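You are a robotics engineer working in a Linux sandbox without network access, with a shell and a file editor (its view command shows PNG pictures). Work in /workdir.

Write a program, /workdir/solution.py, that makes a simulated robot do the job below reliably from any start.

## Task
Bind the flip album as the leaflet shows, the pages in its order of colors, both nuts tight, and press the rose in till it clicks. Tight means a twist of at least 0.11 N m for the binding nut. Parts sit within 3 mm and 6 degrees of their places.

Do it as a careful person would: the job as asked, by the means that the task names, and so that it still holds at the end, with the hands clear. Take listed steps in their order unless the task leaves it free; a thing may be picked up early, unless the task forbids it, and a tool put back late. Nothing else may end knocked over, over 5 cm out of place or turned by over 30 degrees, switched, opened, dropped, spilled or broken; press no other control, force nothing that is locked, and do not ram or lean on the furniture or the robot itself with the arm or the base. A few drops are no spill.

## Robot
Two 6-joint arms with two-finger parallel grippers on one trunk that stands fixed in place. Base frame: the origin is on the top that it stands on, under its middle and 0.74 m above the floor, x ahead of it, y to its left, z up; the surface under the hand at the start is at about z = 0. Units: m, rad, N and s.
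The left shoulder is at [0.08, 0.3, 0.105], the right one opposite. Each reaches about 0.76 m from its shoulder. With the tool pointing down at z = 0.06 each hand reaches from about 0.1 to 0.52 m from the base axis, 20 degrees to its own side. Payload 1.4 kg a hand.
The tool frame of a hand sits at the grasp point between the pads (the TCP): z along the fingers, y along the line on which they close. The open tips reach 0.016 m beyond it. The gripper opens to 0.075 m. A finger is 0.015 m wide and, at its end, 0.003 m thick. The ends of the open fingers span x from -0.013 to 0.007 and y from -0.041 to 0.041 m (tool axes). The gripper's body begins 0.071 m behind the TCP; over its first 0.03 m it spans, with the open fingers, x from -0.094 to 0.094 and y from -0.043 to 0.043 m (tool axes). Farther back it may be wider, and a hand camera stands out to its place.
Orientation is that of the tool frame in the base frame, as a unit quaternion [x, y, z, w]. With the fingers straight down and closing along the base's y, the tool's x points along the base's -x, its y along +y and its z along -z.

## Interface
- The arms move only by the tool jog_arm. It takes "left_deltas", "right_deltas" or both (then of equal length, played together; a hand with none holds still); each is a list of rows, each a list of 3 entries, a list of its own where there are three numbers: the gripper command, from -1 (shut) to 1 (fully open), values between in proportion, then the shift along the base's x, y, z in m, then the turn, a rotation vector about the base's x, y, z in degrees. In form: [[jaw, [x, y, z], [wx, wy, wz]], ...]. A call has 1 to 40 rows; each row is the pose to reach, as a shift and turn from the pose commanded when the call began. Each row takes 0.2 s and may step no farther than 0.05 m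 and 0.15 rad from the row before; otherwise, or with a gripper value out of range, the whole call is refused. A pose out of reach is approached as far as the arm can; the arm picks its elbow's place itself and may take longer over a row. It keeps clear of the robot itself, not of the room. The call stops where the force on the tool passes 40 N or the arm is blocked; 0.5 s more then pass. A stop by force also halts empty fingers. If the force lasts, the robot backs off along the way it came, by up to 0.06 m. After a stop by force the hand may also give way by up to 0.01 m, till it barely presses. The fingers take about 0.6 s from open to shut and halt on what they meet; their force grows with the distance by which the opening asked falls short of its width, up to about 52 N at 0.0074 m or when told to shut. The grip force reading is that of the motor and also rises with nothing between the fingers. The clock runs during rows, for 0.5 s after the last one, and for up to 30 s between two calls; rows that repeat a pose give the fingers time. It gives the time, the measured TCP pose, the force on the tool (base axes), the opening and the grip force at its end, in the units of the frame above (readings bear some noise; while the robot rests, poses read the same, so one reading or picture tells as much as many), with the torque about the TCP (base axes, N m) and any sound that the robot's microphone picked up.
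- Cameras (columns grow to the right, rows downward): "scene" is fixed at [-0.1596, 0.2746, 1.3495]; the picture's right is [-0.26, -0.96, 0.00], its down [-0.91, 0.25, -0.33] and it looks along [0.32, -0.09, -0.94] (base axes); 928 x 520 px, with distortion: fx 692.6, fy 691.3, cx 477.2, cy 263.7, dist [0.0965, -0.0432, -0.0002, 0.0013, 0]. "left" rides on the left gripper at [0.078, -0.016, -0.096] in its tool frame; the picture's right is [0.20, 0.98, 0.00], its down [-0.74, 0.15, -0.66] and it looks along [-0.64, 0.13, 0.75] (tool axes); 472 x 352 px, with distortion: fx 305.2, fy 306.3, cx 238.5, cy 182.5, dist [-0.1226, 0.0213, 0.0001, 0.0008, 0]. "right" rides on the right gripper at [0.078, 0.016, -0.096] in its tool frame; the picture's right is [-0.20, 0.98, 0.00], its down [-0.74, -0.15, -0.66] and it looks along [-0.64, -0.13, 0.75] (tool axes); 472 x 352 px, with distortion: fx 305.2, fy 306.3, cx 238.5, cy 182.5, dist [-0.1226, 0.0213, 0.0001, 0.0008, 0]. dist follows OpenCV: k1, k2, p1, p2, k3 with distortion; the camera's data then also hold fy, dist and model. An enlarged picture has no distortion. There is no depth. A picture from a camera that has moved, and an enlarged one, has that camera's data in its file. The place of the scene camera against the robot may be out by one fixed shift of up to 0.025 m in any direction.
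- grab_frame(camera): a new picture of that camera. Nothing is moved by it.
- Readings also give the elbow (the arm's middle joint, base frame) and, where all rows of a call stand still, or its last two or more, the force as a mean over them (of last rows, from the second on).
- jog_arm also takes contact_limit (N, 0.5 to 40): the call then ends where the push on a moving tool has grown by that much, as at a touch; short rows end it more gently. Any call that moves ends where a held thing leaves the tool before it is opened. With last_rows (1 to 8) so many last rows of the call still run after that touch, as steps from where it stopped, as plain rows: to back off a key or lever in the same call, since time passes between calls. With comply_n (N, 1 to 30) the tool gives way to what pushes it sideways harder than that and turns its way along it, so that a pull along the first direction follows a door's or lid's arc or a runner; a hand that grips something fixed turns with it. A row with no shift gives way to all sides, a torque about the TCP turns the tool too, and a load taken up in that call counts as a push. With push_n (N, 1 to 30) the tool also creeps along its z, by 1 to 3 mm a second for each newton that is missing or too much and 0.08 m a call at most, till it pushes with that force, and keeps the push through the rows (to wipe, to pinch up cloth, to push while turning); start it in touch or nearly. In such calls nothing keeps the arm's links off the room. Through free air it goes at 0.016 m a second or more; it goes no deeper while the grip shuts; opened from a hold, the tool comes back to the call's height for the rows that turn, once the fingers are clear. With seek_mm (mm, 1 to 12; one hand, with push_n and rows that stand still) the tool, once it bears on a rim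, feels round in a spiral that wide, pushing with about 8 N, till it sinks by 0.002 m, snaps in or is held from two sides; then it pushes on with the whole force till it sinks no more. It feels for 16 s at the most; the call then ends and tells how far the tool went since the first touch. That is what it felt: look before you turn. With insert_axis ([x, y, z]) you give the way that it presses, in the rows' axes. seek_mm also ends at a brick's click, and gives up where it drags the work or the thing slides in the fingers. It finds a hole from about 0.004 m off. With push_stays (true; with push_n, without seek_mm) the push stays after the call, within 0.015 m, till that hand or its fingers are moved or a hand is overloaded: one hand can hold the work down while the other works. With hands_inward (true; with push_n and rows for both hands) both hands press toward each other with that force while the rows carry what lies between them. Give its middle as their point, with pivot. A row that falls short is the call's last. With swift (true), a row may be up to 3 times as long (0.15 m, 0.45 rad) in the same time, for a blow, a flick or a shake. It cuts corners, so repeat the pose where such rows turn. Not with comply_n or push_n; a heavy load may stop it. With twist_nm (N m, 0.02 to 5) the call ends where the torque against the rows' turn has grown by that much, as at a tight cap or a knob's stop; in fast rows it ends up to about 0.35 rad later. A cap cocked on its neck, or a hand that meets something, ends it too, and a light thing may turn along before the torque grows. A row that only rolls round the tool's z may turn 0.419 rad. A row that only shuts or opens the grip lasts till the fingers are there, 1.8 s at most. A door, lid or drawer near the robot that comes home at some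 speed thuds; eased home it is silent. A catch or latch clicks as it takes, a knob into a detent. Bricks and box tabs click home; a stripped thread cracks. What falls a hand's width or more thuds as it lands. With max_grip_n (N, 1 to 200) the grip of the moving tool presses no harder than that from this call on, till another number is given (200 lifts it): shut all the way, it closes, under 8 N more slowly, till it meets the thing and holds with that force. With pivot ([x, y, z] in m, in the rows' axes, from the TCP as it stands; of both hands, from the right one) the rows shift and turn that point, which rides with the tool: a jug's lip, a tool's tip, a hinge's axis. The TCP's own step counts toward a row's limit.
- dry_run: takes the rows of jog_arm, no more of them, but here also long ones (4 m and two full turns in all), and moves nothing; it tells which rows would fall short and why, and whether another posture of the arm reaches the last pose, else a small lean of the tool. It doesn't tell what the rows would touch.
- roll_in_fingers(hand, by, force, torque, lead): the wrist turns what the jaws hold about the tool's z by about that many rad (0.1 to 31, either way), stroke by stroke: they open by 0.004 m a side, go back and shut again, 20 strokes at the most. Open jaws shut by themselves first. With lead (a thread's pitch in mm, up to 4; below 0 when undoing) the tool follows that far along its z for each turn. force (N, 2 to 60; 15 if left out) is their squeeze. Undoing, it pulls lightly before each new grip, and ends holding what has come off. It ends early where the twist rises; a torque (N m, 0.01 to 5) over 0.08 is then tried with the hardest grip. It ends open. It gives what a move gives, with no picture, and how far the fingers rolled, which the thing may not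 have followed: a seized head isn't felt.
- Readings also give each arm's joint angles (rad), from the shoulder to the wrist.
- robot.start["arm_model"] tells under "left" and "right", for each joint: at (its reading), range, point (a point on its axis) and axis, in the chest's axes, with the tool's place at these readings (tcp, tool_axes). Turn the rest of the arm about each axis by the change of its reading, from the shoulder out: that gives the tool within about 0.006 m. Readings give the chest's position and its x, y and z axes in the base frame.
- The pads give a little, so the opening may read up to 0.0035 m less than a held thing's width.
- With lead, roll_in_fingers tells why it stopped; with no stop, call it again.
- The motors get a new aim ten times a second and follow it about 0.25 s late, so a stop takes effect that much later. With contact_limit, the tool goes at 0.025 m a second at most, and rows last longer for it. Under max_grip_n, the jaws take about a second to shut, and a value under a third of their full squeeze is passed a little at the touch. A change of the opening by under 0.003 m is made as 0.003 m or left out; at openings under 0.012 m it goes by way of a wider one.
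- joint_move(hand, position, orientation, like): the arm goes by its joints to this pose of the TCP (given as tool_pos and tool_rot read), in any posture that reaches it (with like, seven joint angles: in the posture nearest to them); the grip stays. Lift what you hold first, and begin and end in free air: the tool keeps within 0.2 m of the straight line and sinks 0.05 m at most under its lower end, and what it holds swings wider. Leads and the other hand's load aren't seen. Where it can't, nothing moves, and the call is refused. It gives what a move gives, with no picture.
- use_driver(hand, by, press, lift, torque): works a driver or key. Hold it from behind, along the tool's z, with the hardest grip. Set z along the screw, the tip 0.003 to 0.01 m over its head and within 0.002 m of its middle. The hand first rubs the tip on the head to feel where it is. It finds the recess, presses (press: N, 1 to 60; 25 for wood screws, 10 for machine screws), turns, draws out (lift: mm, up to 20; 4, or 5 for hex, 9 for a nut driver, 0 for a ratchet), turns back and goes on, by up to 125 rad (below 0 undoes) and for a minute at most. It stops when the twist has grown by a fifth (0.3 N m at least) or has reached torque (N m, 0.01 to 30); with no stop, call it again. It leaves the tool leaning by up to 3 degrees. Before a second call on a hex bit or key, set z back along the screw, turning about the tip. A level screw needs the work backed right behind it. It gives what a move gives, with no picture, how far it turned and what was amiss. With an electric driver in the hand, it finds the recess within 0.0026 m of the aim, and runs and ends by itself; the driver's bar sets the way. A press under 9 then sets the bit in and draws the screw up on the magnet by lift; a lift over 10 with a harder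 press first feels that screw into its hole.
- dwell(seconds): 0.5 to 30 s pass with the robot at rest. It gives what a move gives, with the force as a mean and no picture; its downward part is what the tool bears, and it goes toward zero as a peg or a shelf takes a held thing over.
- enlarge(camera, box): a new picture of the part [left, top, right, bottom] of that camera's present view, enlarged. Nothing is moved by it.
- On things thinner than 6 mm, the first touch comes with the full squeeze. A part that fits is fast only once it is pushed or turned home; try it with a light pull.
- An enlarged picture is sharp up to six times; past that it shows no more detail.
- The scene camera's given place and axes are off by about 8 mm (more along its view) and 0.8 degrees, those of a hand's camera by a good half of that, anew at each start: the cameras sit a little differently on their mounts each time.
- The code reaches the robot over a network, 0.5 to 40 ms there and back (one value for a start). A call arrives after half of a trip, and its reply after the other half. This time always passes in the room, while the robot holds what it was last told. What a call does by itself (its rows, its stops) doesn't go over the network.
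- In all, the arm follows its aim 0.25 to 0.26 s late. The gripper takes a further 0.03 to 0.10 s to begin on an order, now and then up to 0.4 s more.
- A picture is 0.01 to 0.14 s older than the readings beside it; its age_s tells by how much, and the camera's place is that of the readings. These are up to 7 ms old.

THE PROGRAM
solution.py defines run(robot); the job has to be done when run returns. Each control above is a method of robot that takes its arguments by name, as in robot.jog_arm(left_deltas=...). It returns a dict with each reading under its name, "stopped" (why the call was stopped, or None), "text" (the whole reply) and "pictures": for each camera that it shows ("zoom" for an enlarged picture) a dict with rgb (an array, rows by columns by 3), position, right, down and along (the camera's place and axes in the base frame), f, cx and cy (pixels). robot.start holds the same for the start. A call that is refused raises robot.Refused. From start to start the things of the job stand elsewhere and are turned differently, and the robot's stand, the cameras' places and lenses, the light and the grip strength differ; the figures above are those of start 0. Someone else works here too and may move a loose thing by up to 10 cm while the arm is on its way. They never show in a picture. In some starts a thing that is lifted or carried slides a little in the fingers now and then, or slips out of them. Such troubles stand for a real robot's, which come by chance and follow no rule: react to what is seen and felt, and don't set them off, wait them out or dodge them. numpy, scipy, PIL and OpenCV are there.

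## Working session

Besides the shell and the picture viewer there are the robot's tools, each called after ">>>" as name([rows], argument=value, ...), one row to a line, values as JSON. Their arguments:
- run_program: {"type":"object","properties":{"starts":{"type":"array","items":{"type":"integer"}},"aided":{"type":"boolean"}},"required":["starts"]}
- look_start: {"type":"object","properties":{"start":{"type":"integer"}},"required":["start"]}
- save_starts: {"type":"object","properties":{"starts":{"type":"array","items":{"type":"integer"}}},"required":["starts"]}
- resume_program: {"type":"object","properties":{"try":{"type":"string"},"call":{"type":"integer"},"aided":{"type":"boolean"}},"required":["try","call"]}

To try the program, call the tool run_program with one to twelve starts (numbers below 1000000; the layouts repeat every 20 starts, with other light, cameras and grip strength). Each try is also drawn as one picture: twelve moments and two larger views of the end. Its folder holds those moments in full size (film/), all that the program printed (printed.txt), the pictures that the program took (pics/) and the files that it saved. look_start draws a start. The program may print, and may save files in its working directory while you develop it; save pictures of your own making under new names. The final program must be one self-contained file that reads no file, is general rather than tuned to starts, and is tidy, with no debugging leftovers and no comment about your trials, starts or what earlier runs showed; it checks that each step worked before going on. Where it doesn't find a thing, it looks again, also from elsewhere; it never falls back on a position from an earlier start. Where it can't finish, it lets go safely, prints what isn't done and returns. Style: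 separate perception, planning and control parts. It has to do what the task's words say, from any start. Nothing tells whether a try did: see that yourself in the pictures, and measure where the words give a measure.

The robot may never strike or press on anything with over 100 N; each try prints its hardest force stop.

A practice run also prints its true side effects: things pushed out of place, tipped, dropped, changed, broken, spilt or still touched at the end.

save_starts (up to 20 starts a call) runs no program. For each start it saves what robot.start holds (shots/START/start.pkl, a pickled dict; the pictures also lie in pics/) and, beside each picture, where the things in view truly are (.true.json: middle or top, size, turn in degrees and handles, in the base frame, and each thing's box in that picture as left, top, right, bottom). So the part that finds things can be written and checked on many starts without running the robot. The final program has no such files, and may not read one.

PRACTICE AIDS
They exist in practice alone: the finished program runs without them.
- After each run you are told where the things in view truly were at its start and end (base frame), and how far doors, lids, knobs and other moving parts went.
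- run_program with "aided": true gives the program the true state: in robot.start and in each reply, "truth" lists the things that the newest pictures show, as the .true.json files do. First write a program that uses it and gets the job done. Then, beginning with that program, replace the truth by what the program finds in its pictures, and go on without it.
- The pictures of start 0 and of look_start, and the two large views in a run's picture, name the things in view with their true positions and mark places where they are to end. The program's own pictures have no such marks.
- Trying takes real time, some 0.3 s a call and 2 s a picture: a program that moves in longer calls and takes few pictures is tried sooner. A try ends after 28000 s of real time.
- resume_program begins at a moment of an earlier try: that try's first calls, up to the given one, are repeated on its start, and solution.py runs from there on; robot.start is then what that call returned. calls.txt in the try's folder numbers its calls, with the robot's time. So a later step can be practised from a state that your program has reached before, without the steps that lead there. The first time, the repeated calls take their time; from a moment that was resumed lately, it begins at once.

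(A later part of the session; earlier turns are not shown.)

View /workdir/v/s404.png

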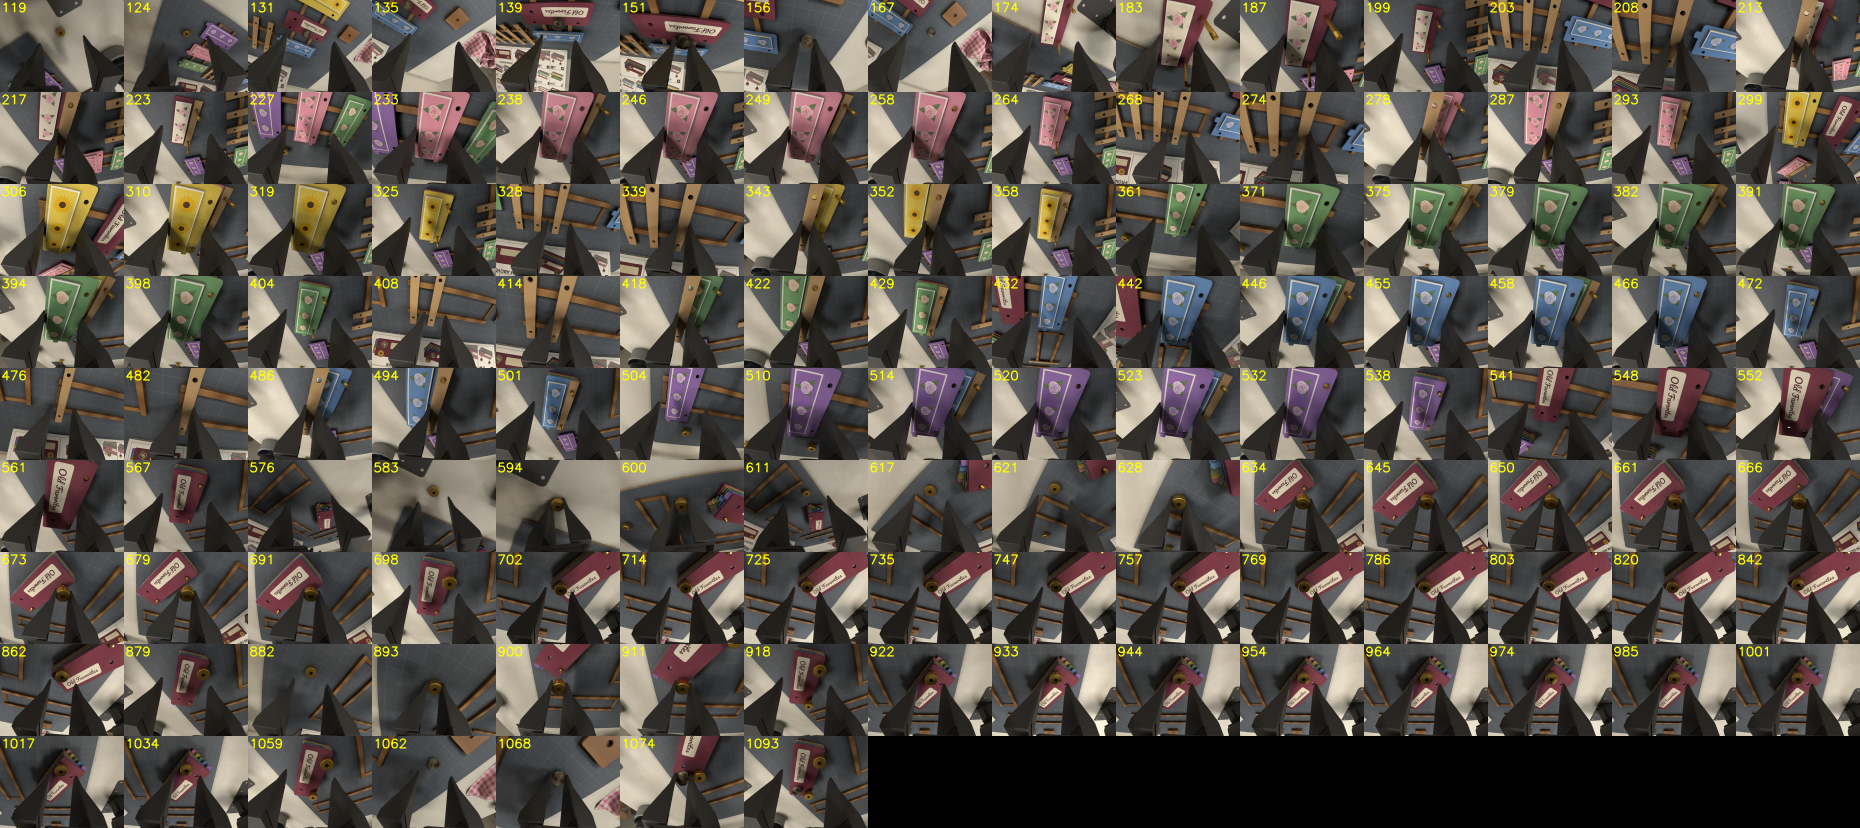

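View /workdir/v/s405.png

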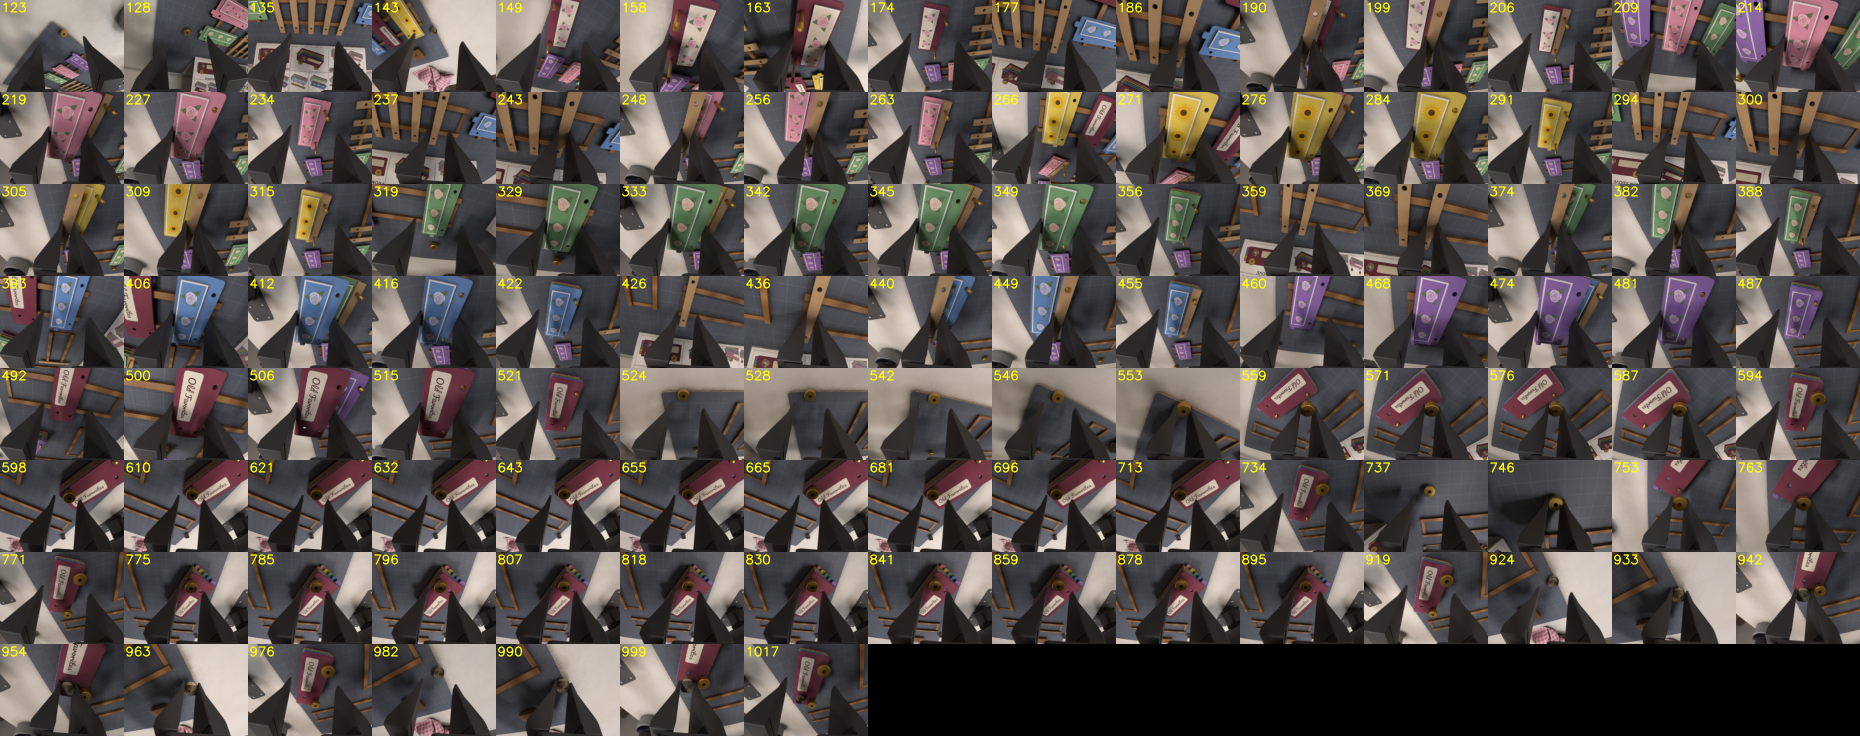

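View /workdir/v/s406.png

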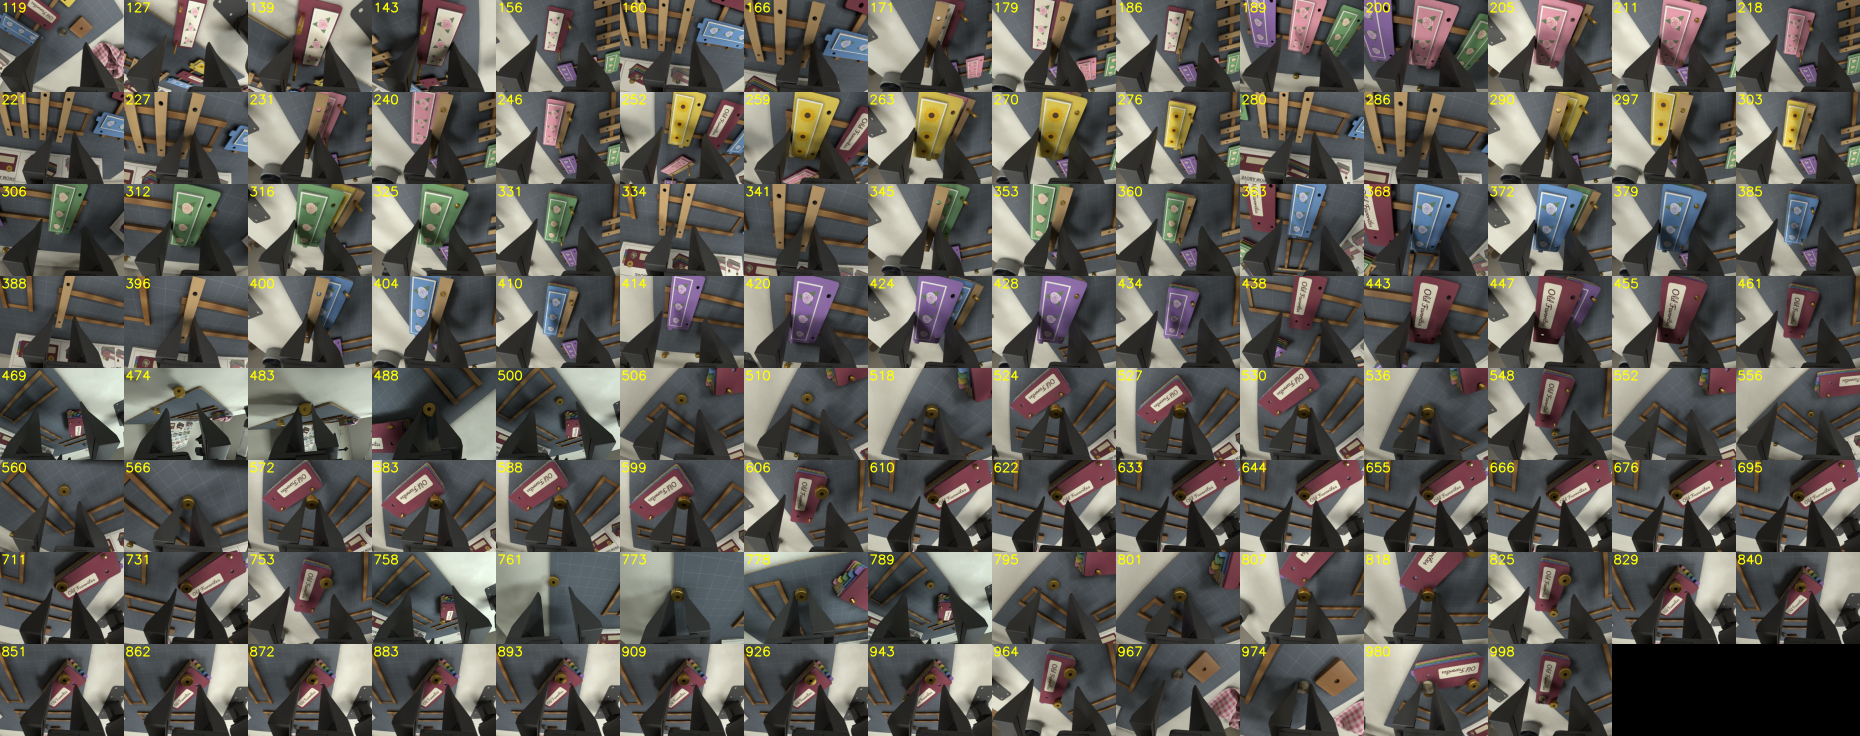

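View /workdir/v/s407.png

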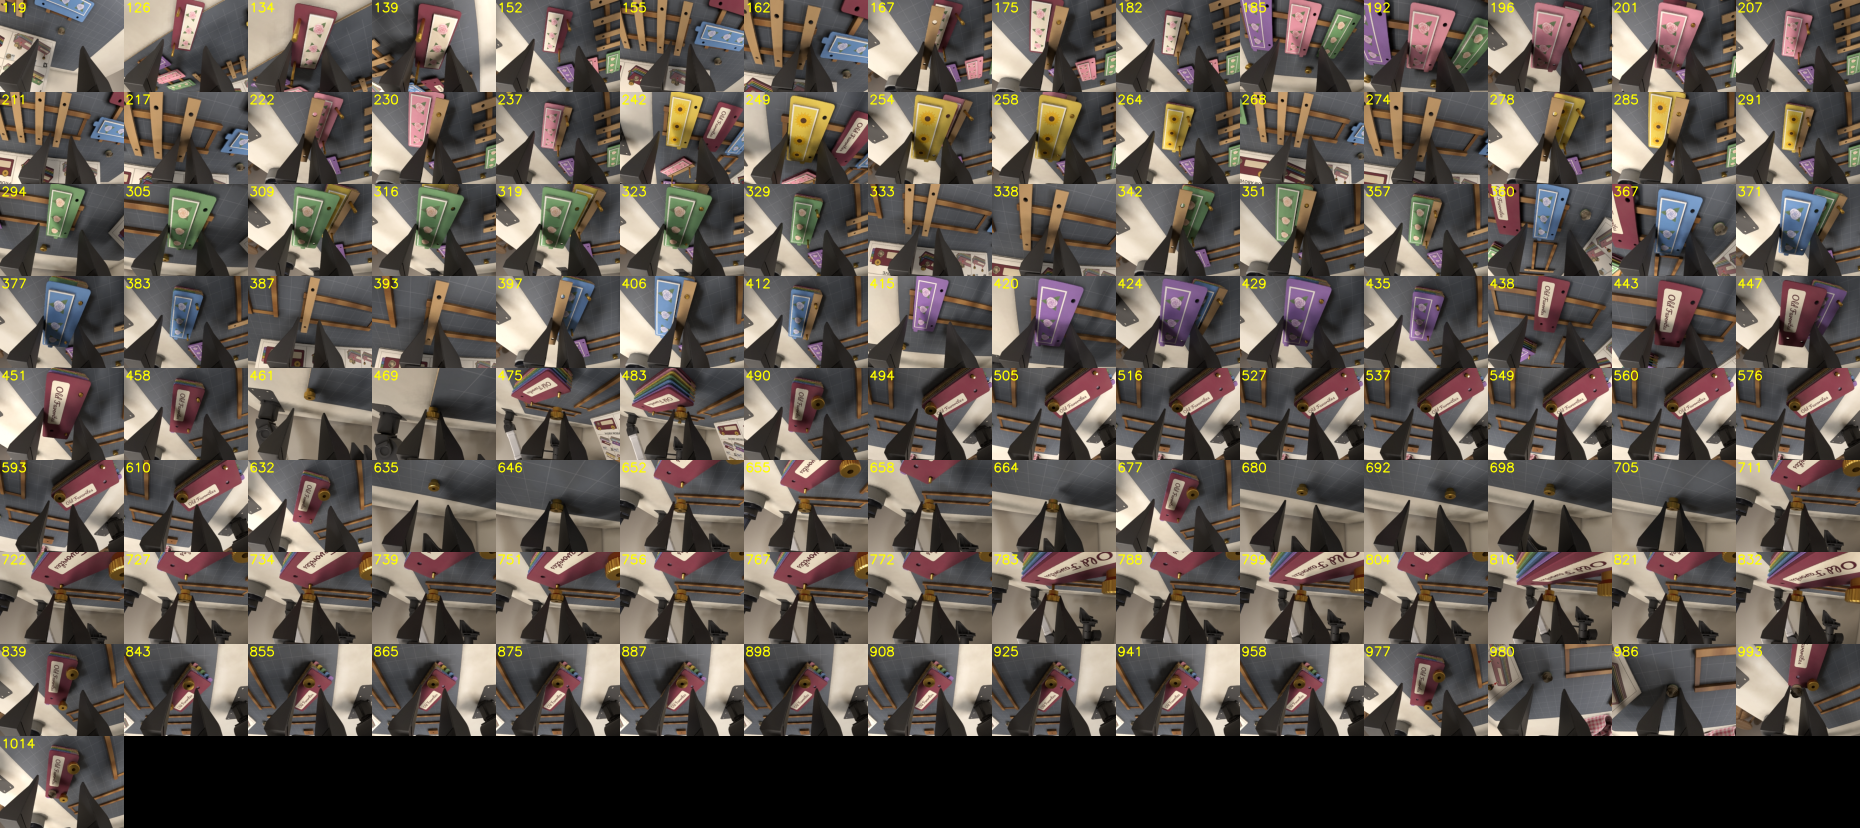

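View /workdir/v/s408.png

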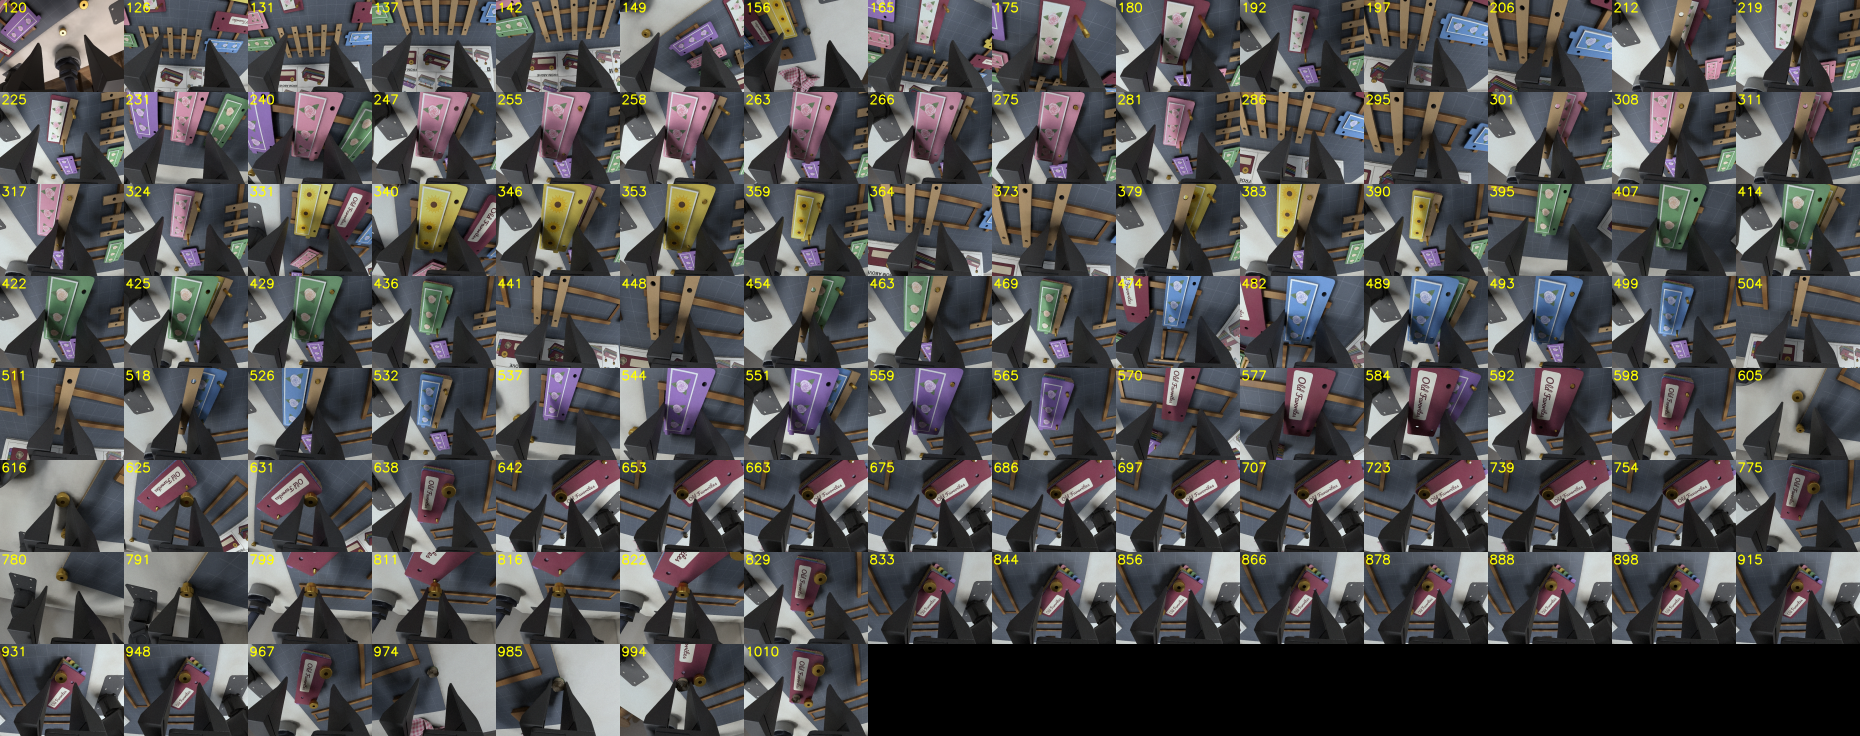

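View /workdir/v/s409.png

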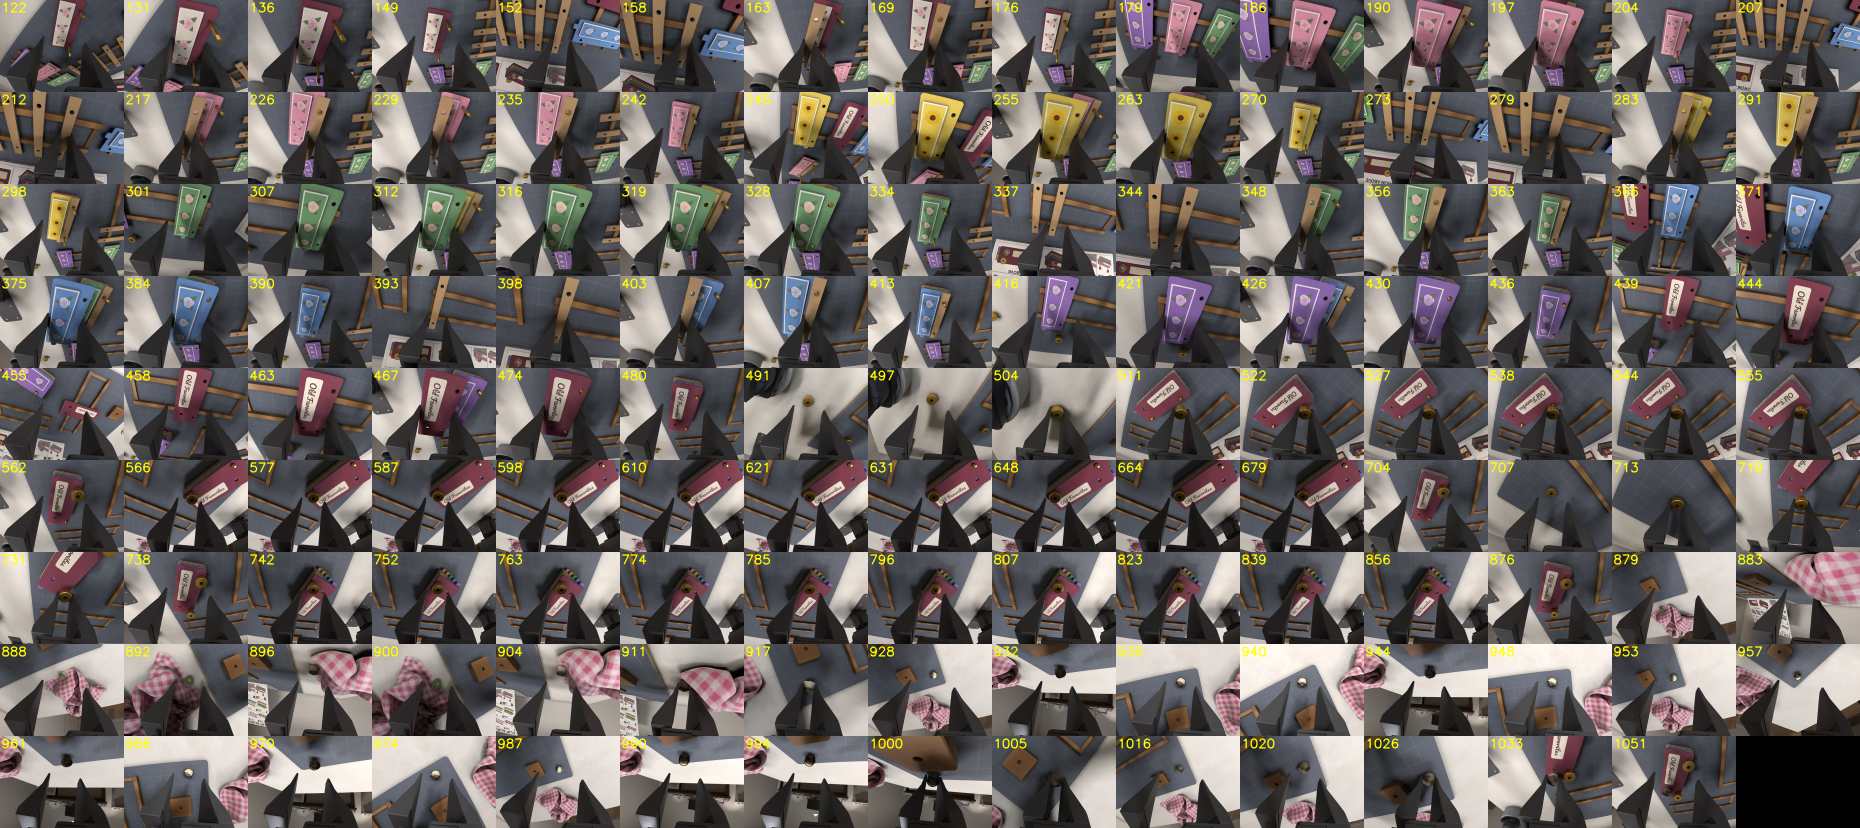

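View /workdir/v/s410.png

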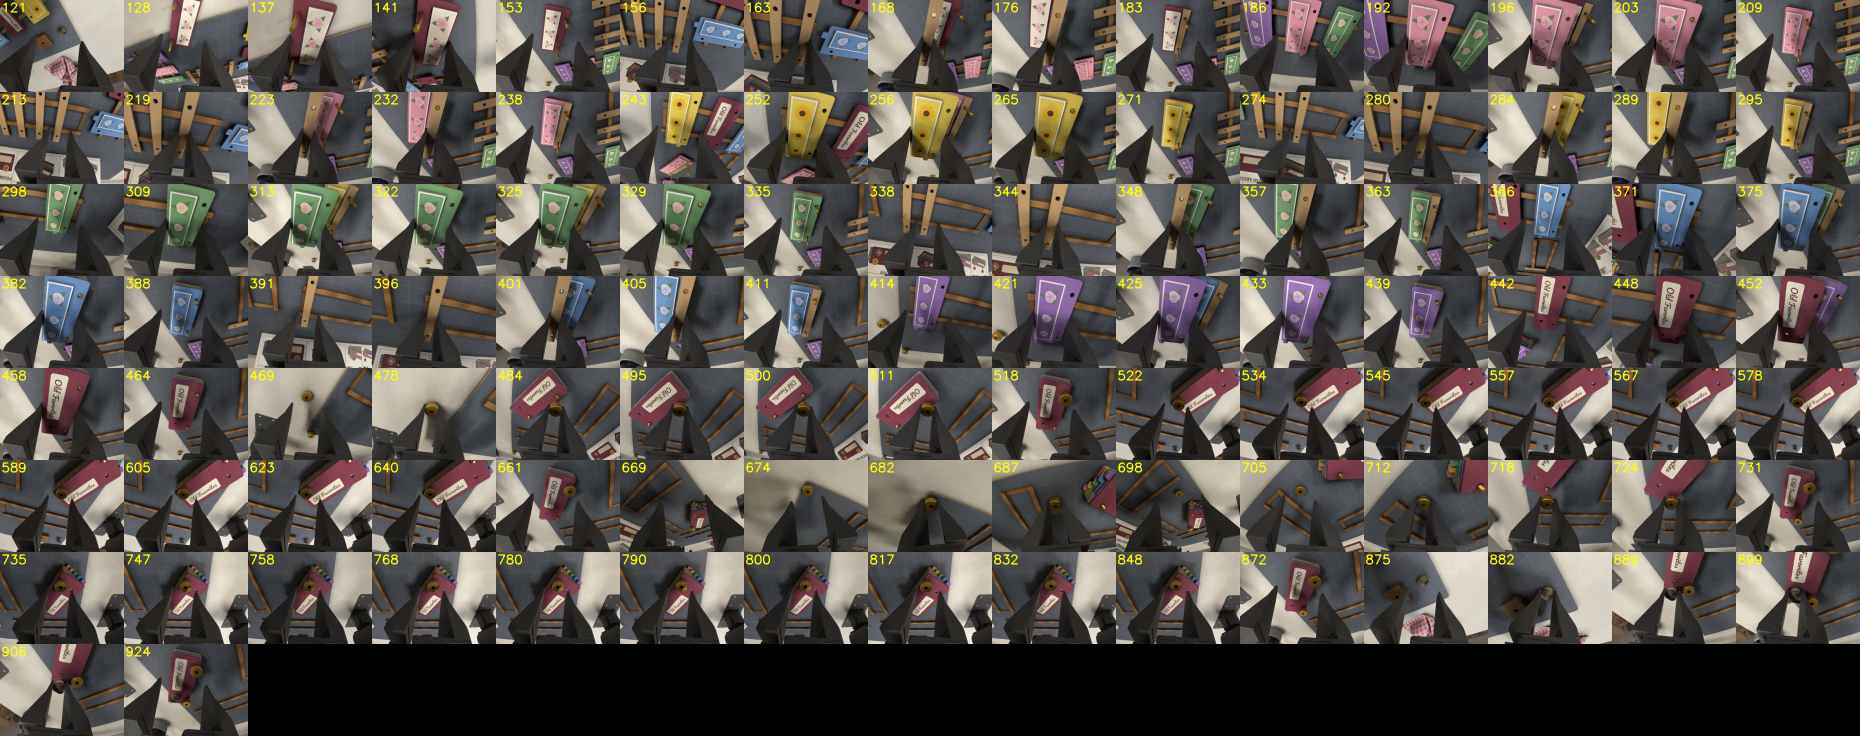

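View /workdir/v/s411.png

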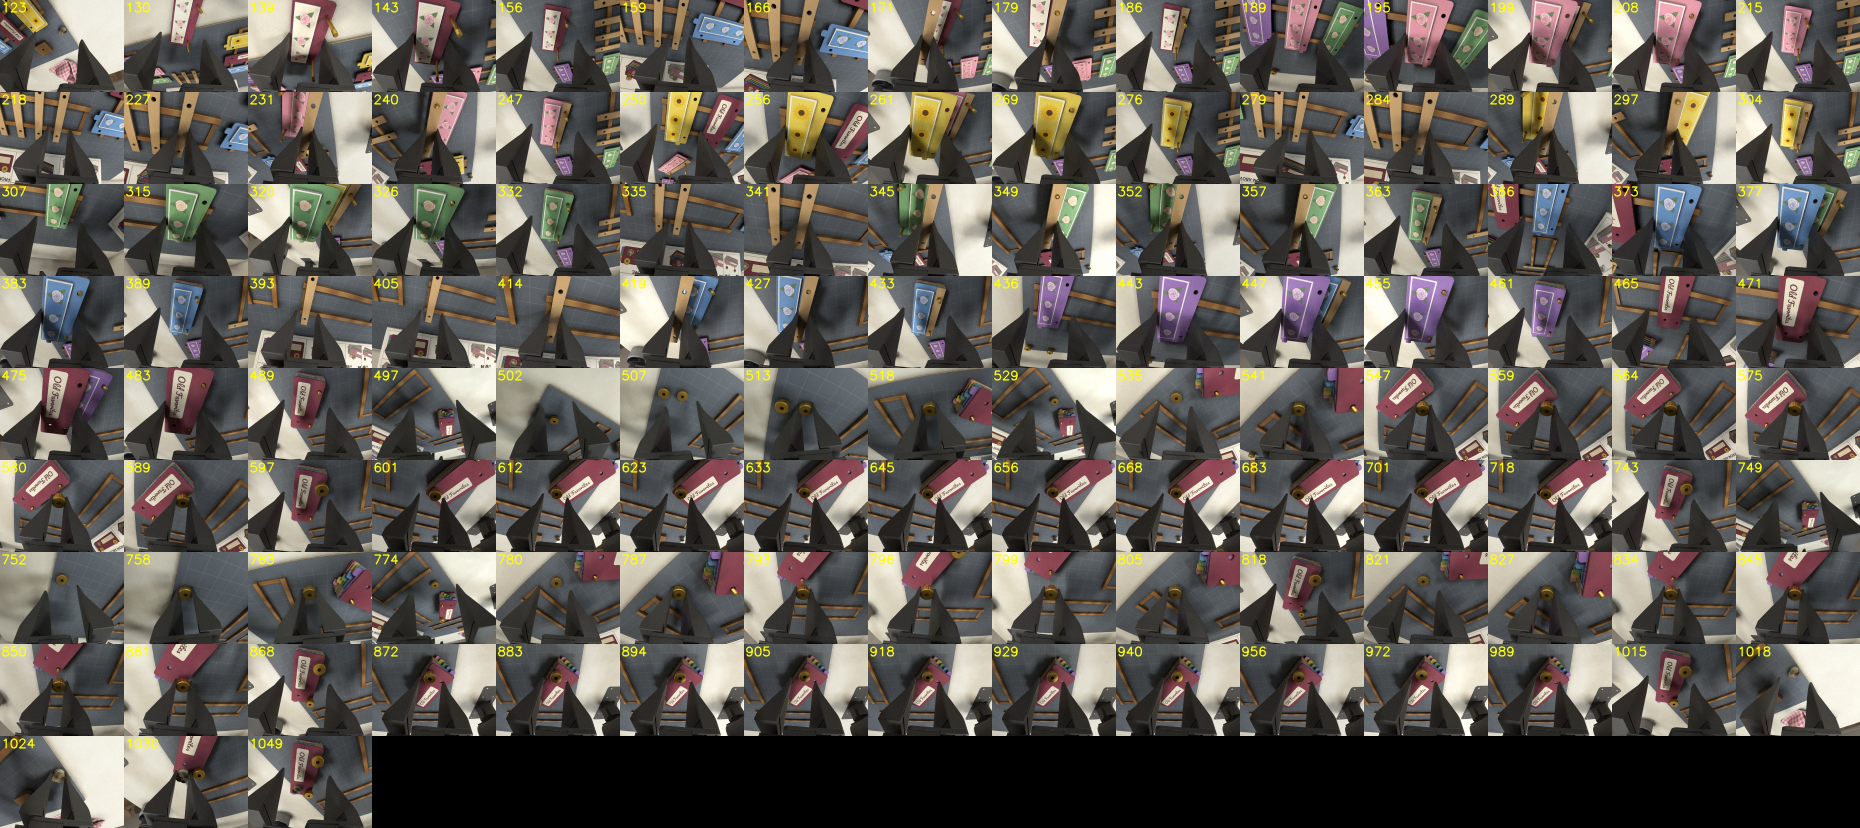

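View /workdir/v/s412.png

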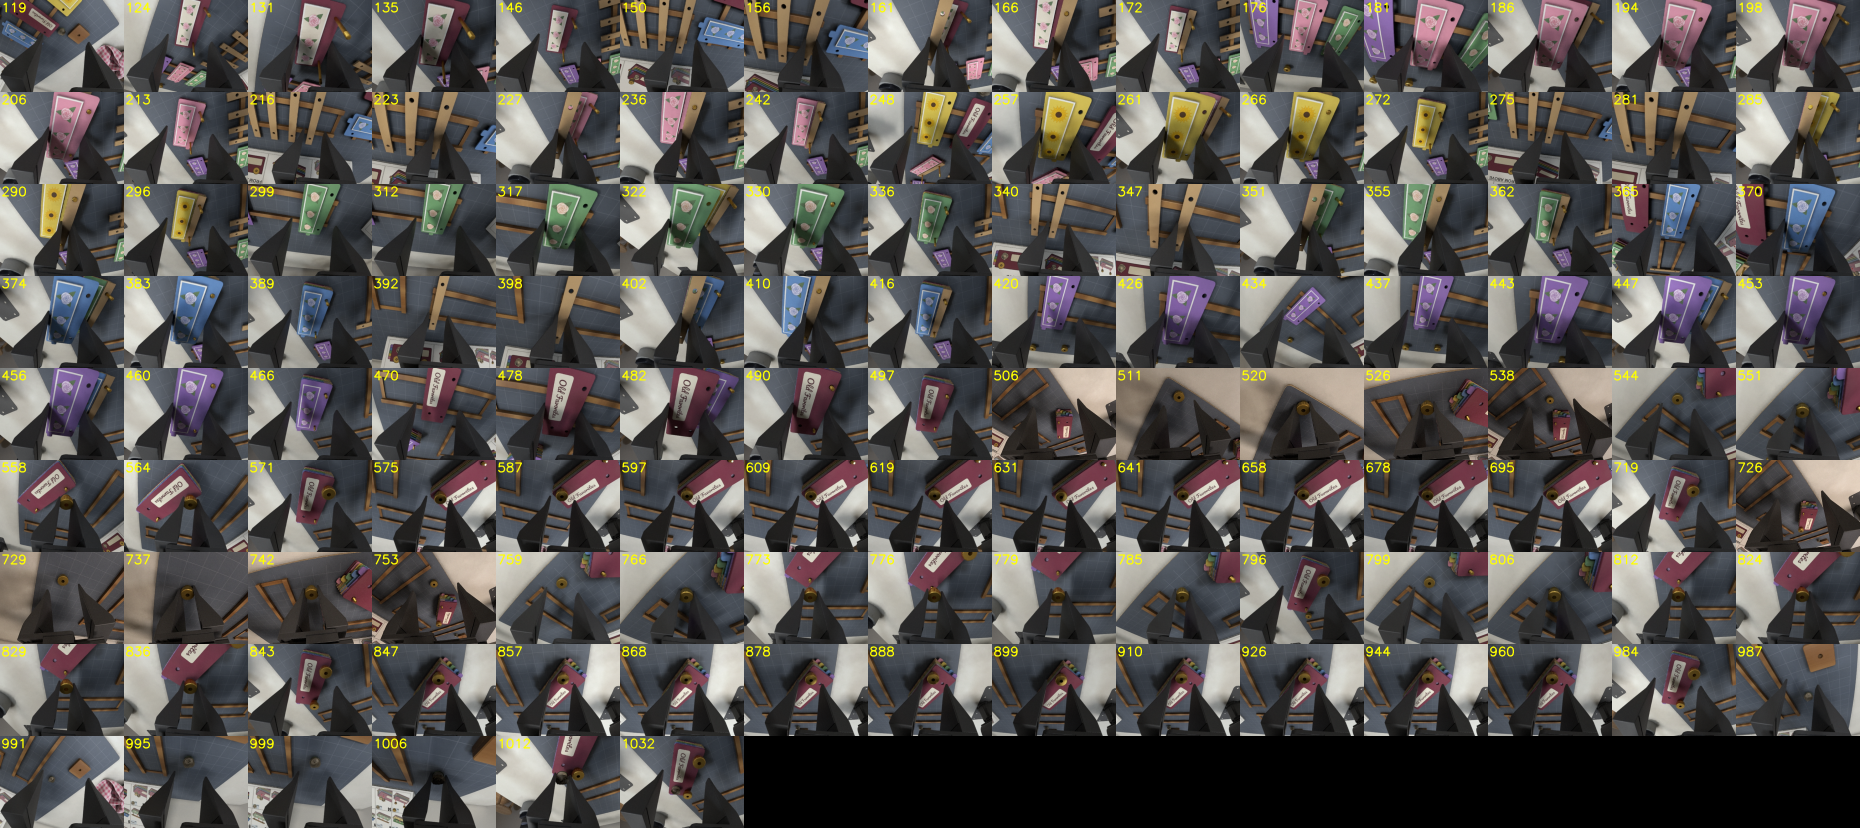

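View /workdir/v/s413.png

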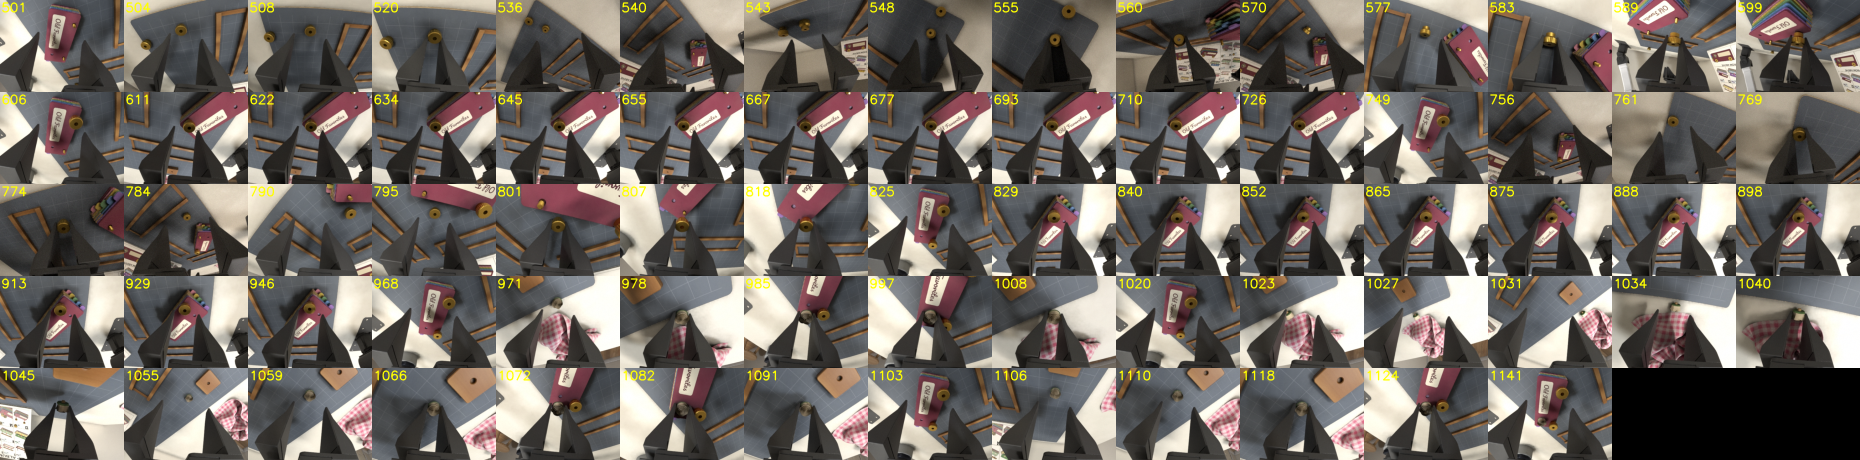

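View /workdir/v/s414.png

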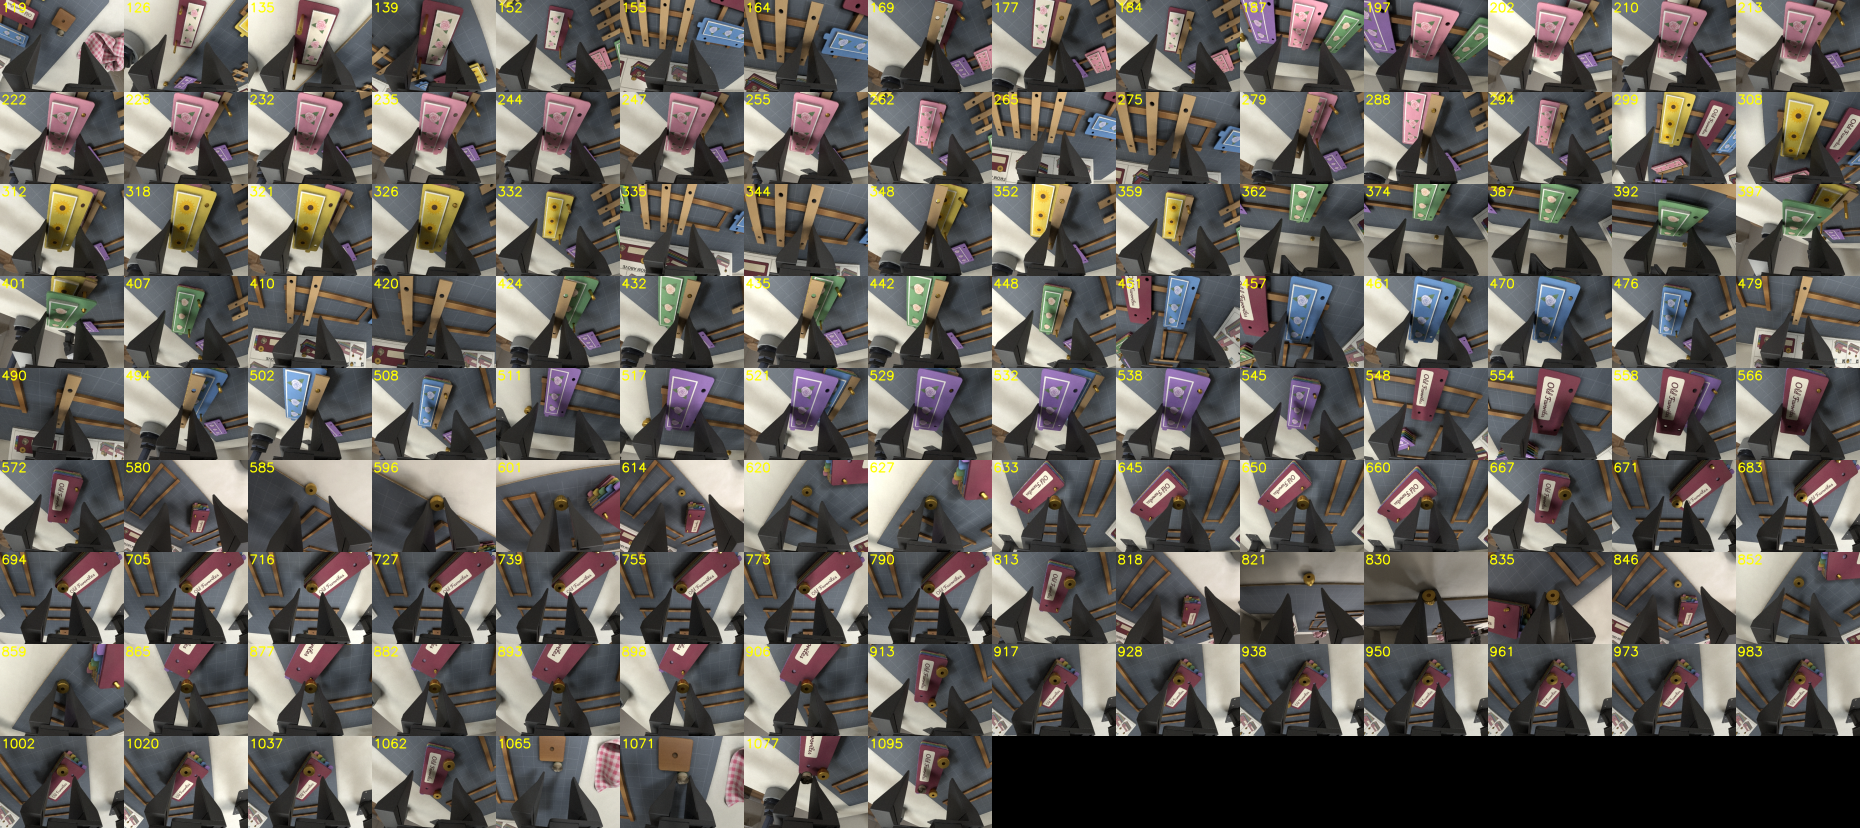

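View /workdir/v/s415.png

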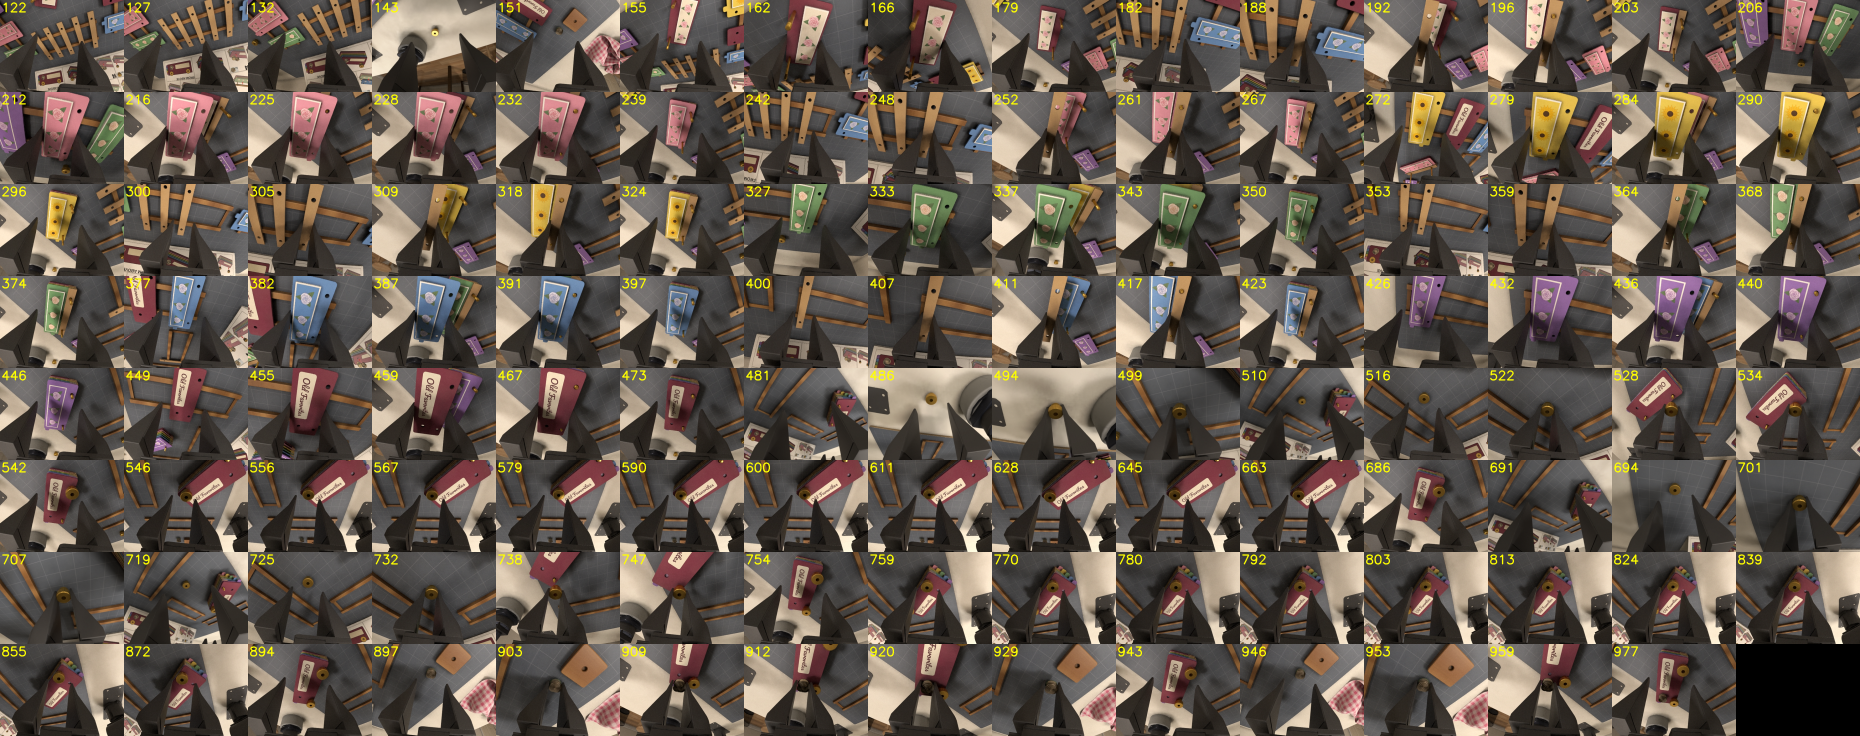

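```bash
cd /workdir; cmp solution.py runs/078_start415/solution.py && echo "solution.py is the file that was tried"; grep -n -i "trial\|start [0-9]\|earlier run\|debug\|TODO\|np.load\|imread\|imwrite" solution.py; grep -n "print(" solution.py; grep -n "^ *#" solution.py | cut -c1-150
```

```text
solution.py is the file that was tried
2668:        print("The album is bound, both nuts are tight and the rose has clicked in.")
2670:        print(f"Stopped: {trouble}. Not done: " + ", ".join(title for title, _, _ in job.steps) + ".")
15:# ---------------------------------------------------------------------------------------------- geometry
129:# ------------------------------------------------------------------------------------------- part models
130:# A board's frame lies in the middle of its underside: x along it, y toward its spine, z up.
288:# ------------------------------------------------------------------------------------------- robot model
294:# Till the wall on the right is known, it is taken to stand at this y, just beside the robot.
296:# The outline of the finger on the +y side in the tool's frame, with y counted from its pad.
299:# Cross sections of a finger: z, x from, x to, y from, y to.
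444:# -------------------------------------------------------------------------------------------- perception
446:# Hue with its spread in degrees, least and greatest saturation, least chroma.
970:# ------------------------------------------------------------------------------------------- calibration
1033:# ------------------------------------------------------------------------------------------- world model
1248:# ---------------------------------------------------------------------------------------------- planning
1542:# ----------------------------------------------------------------------------------------------- control
1727:# ------------------------------------------------------------------------------------------------ looking
1729:# Where each arm looks first, and where it looks for what is still missing: radius, bearing and roll in degrees.
1918:# ----------------------------------------------------------------------------------------------- handling
2028:            # A ragged outline tells little about the distance, which is therefore left to the prior.
2161:# ----------------------------------------------------------------------------------------------- the job
```

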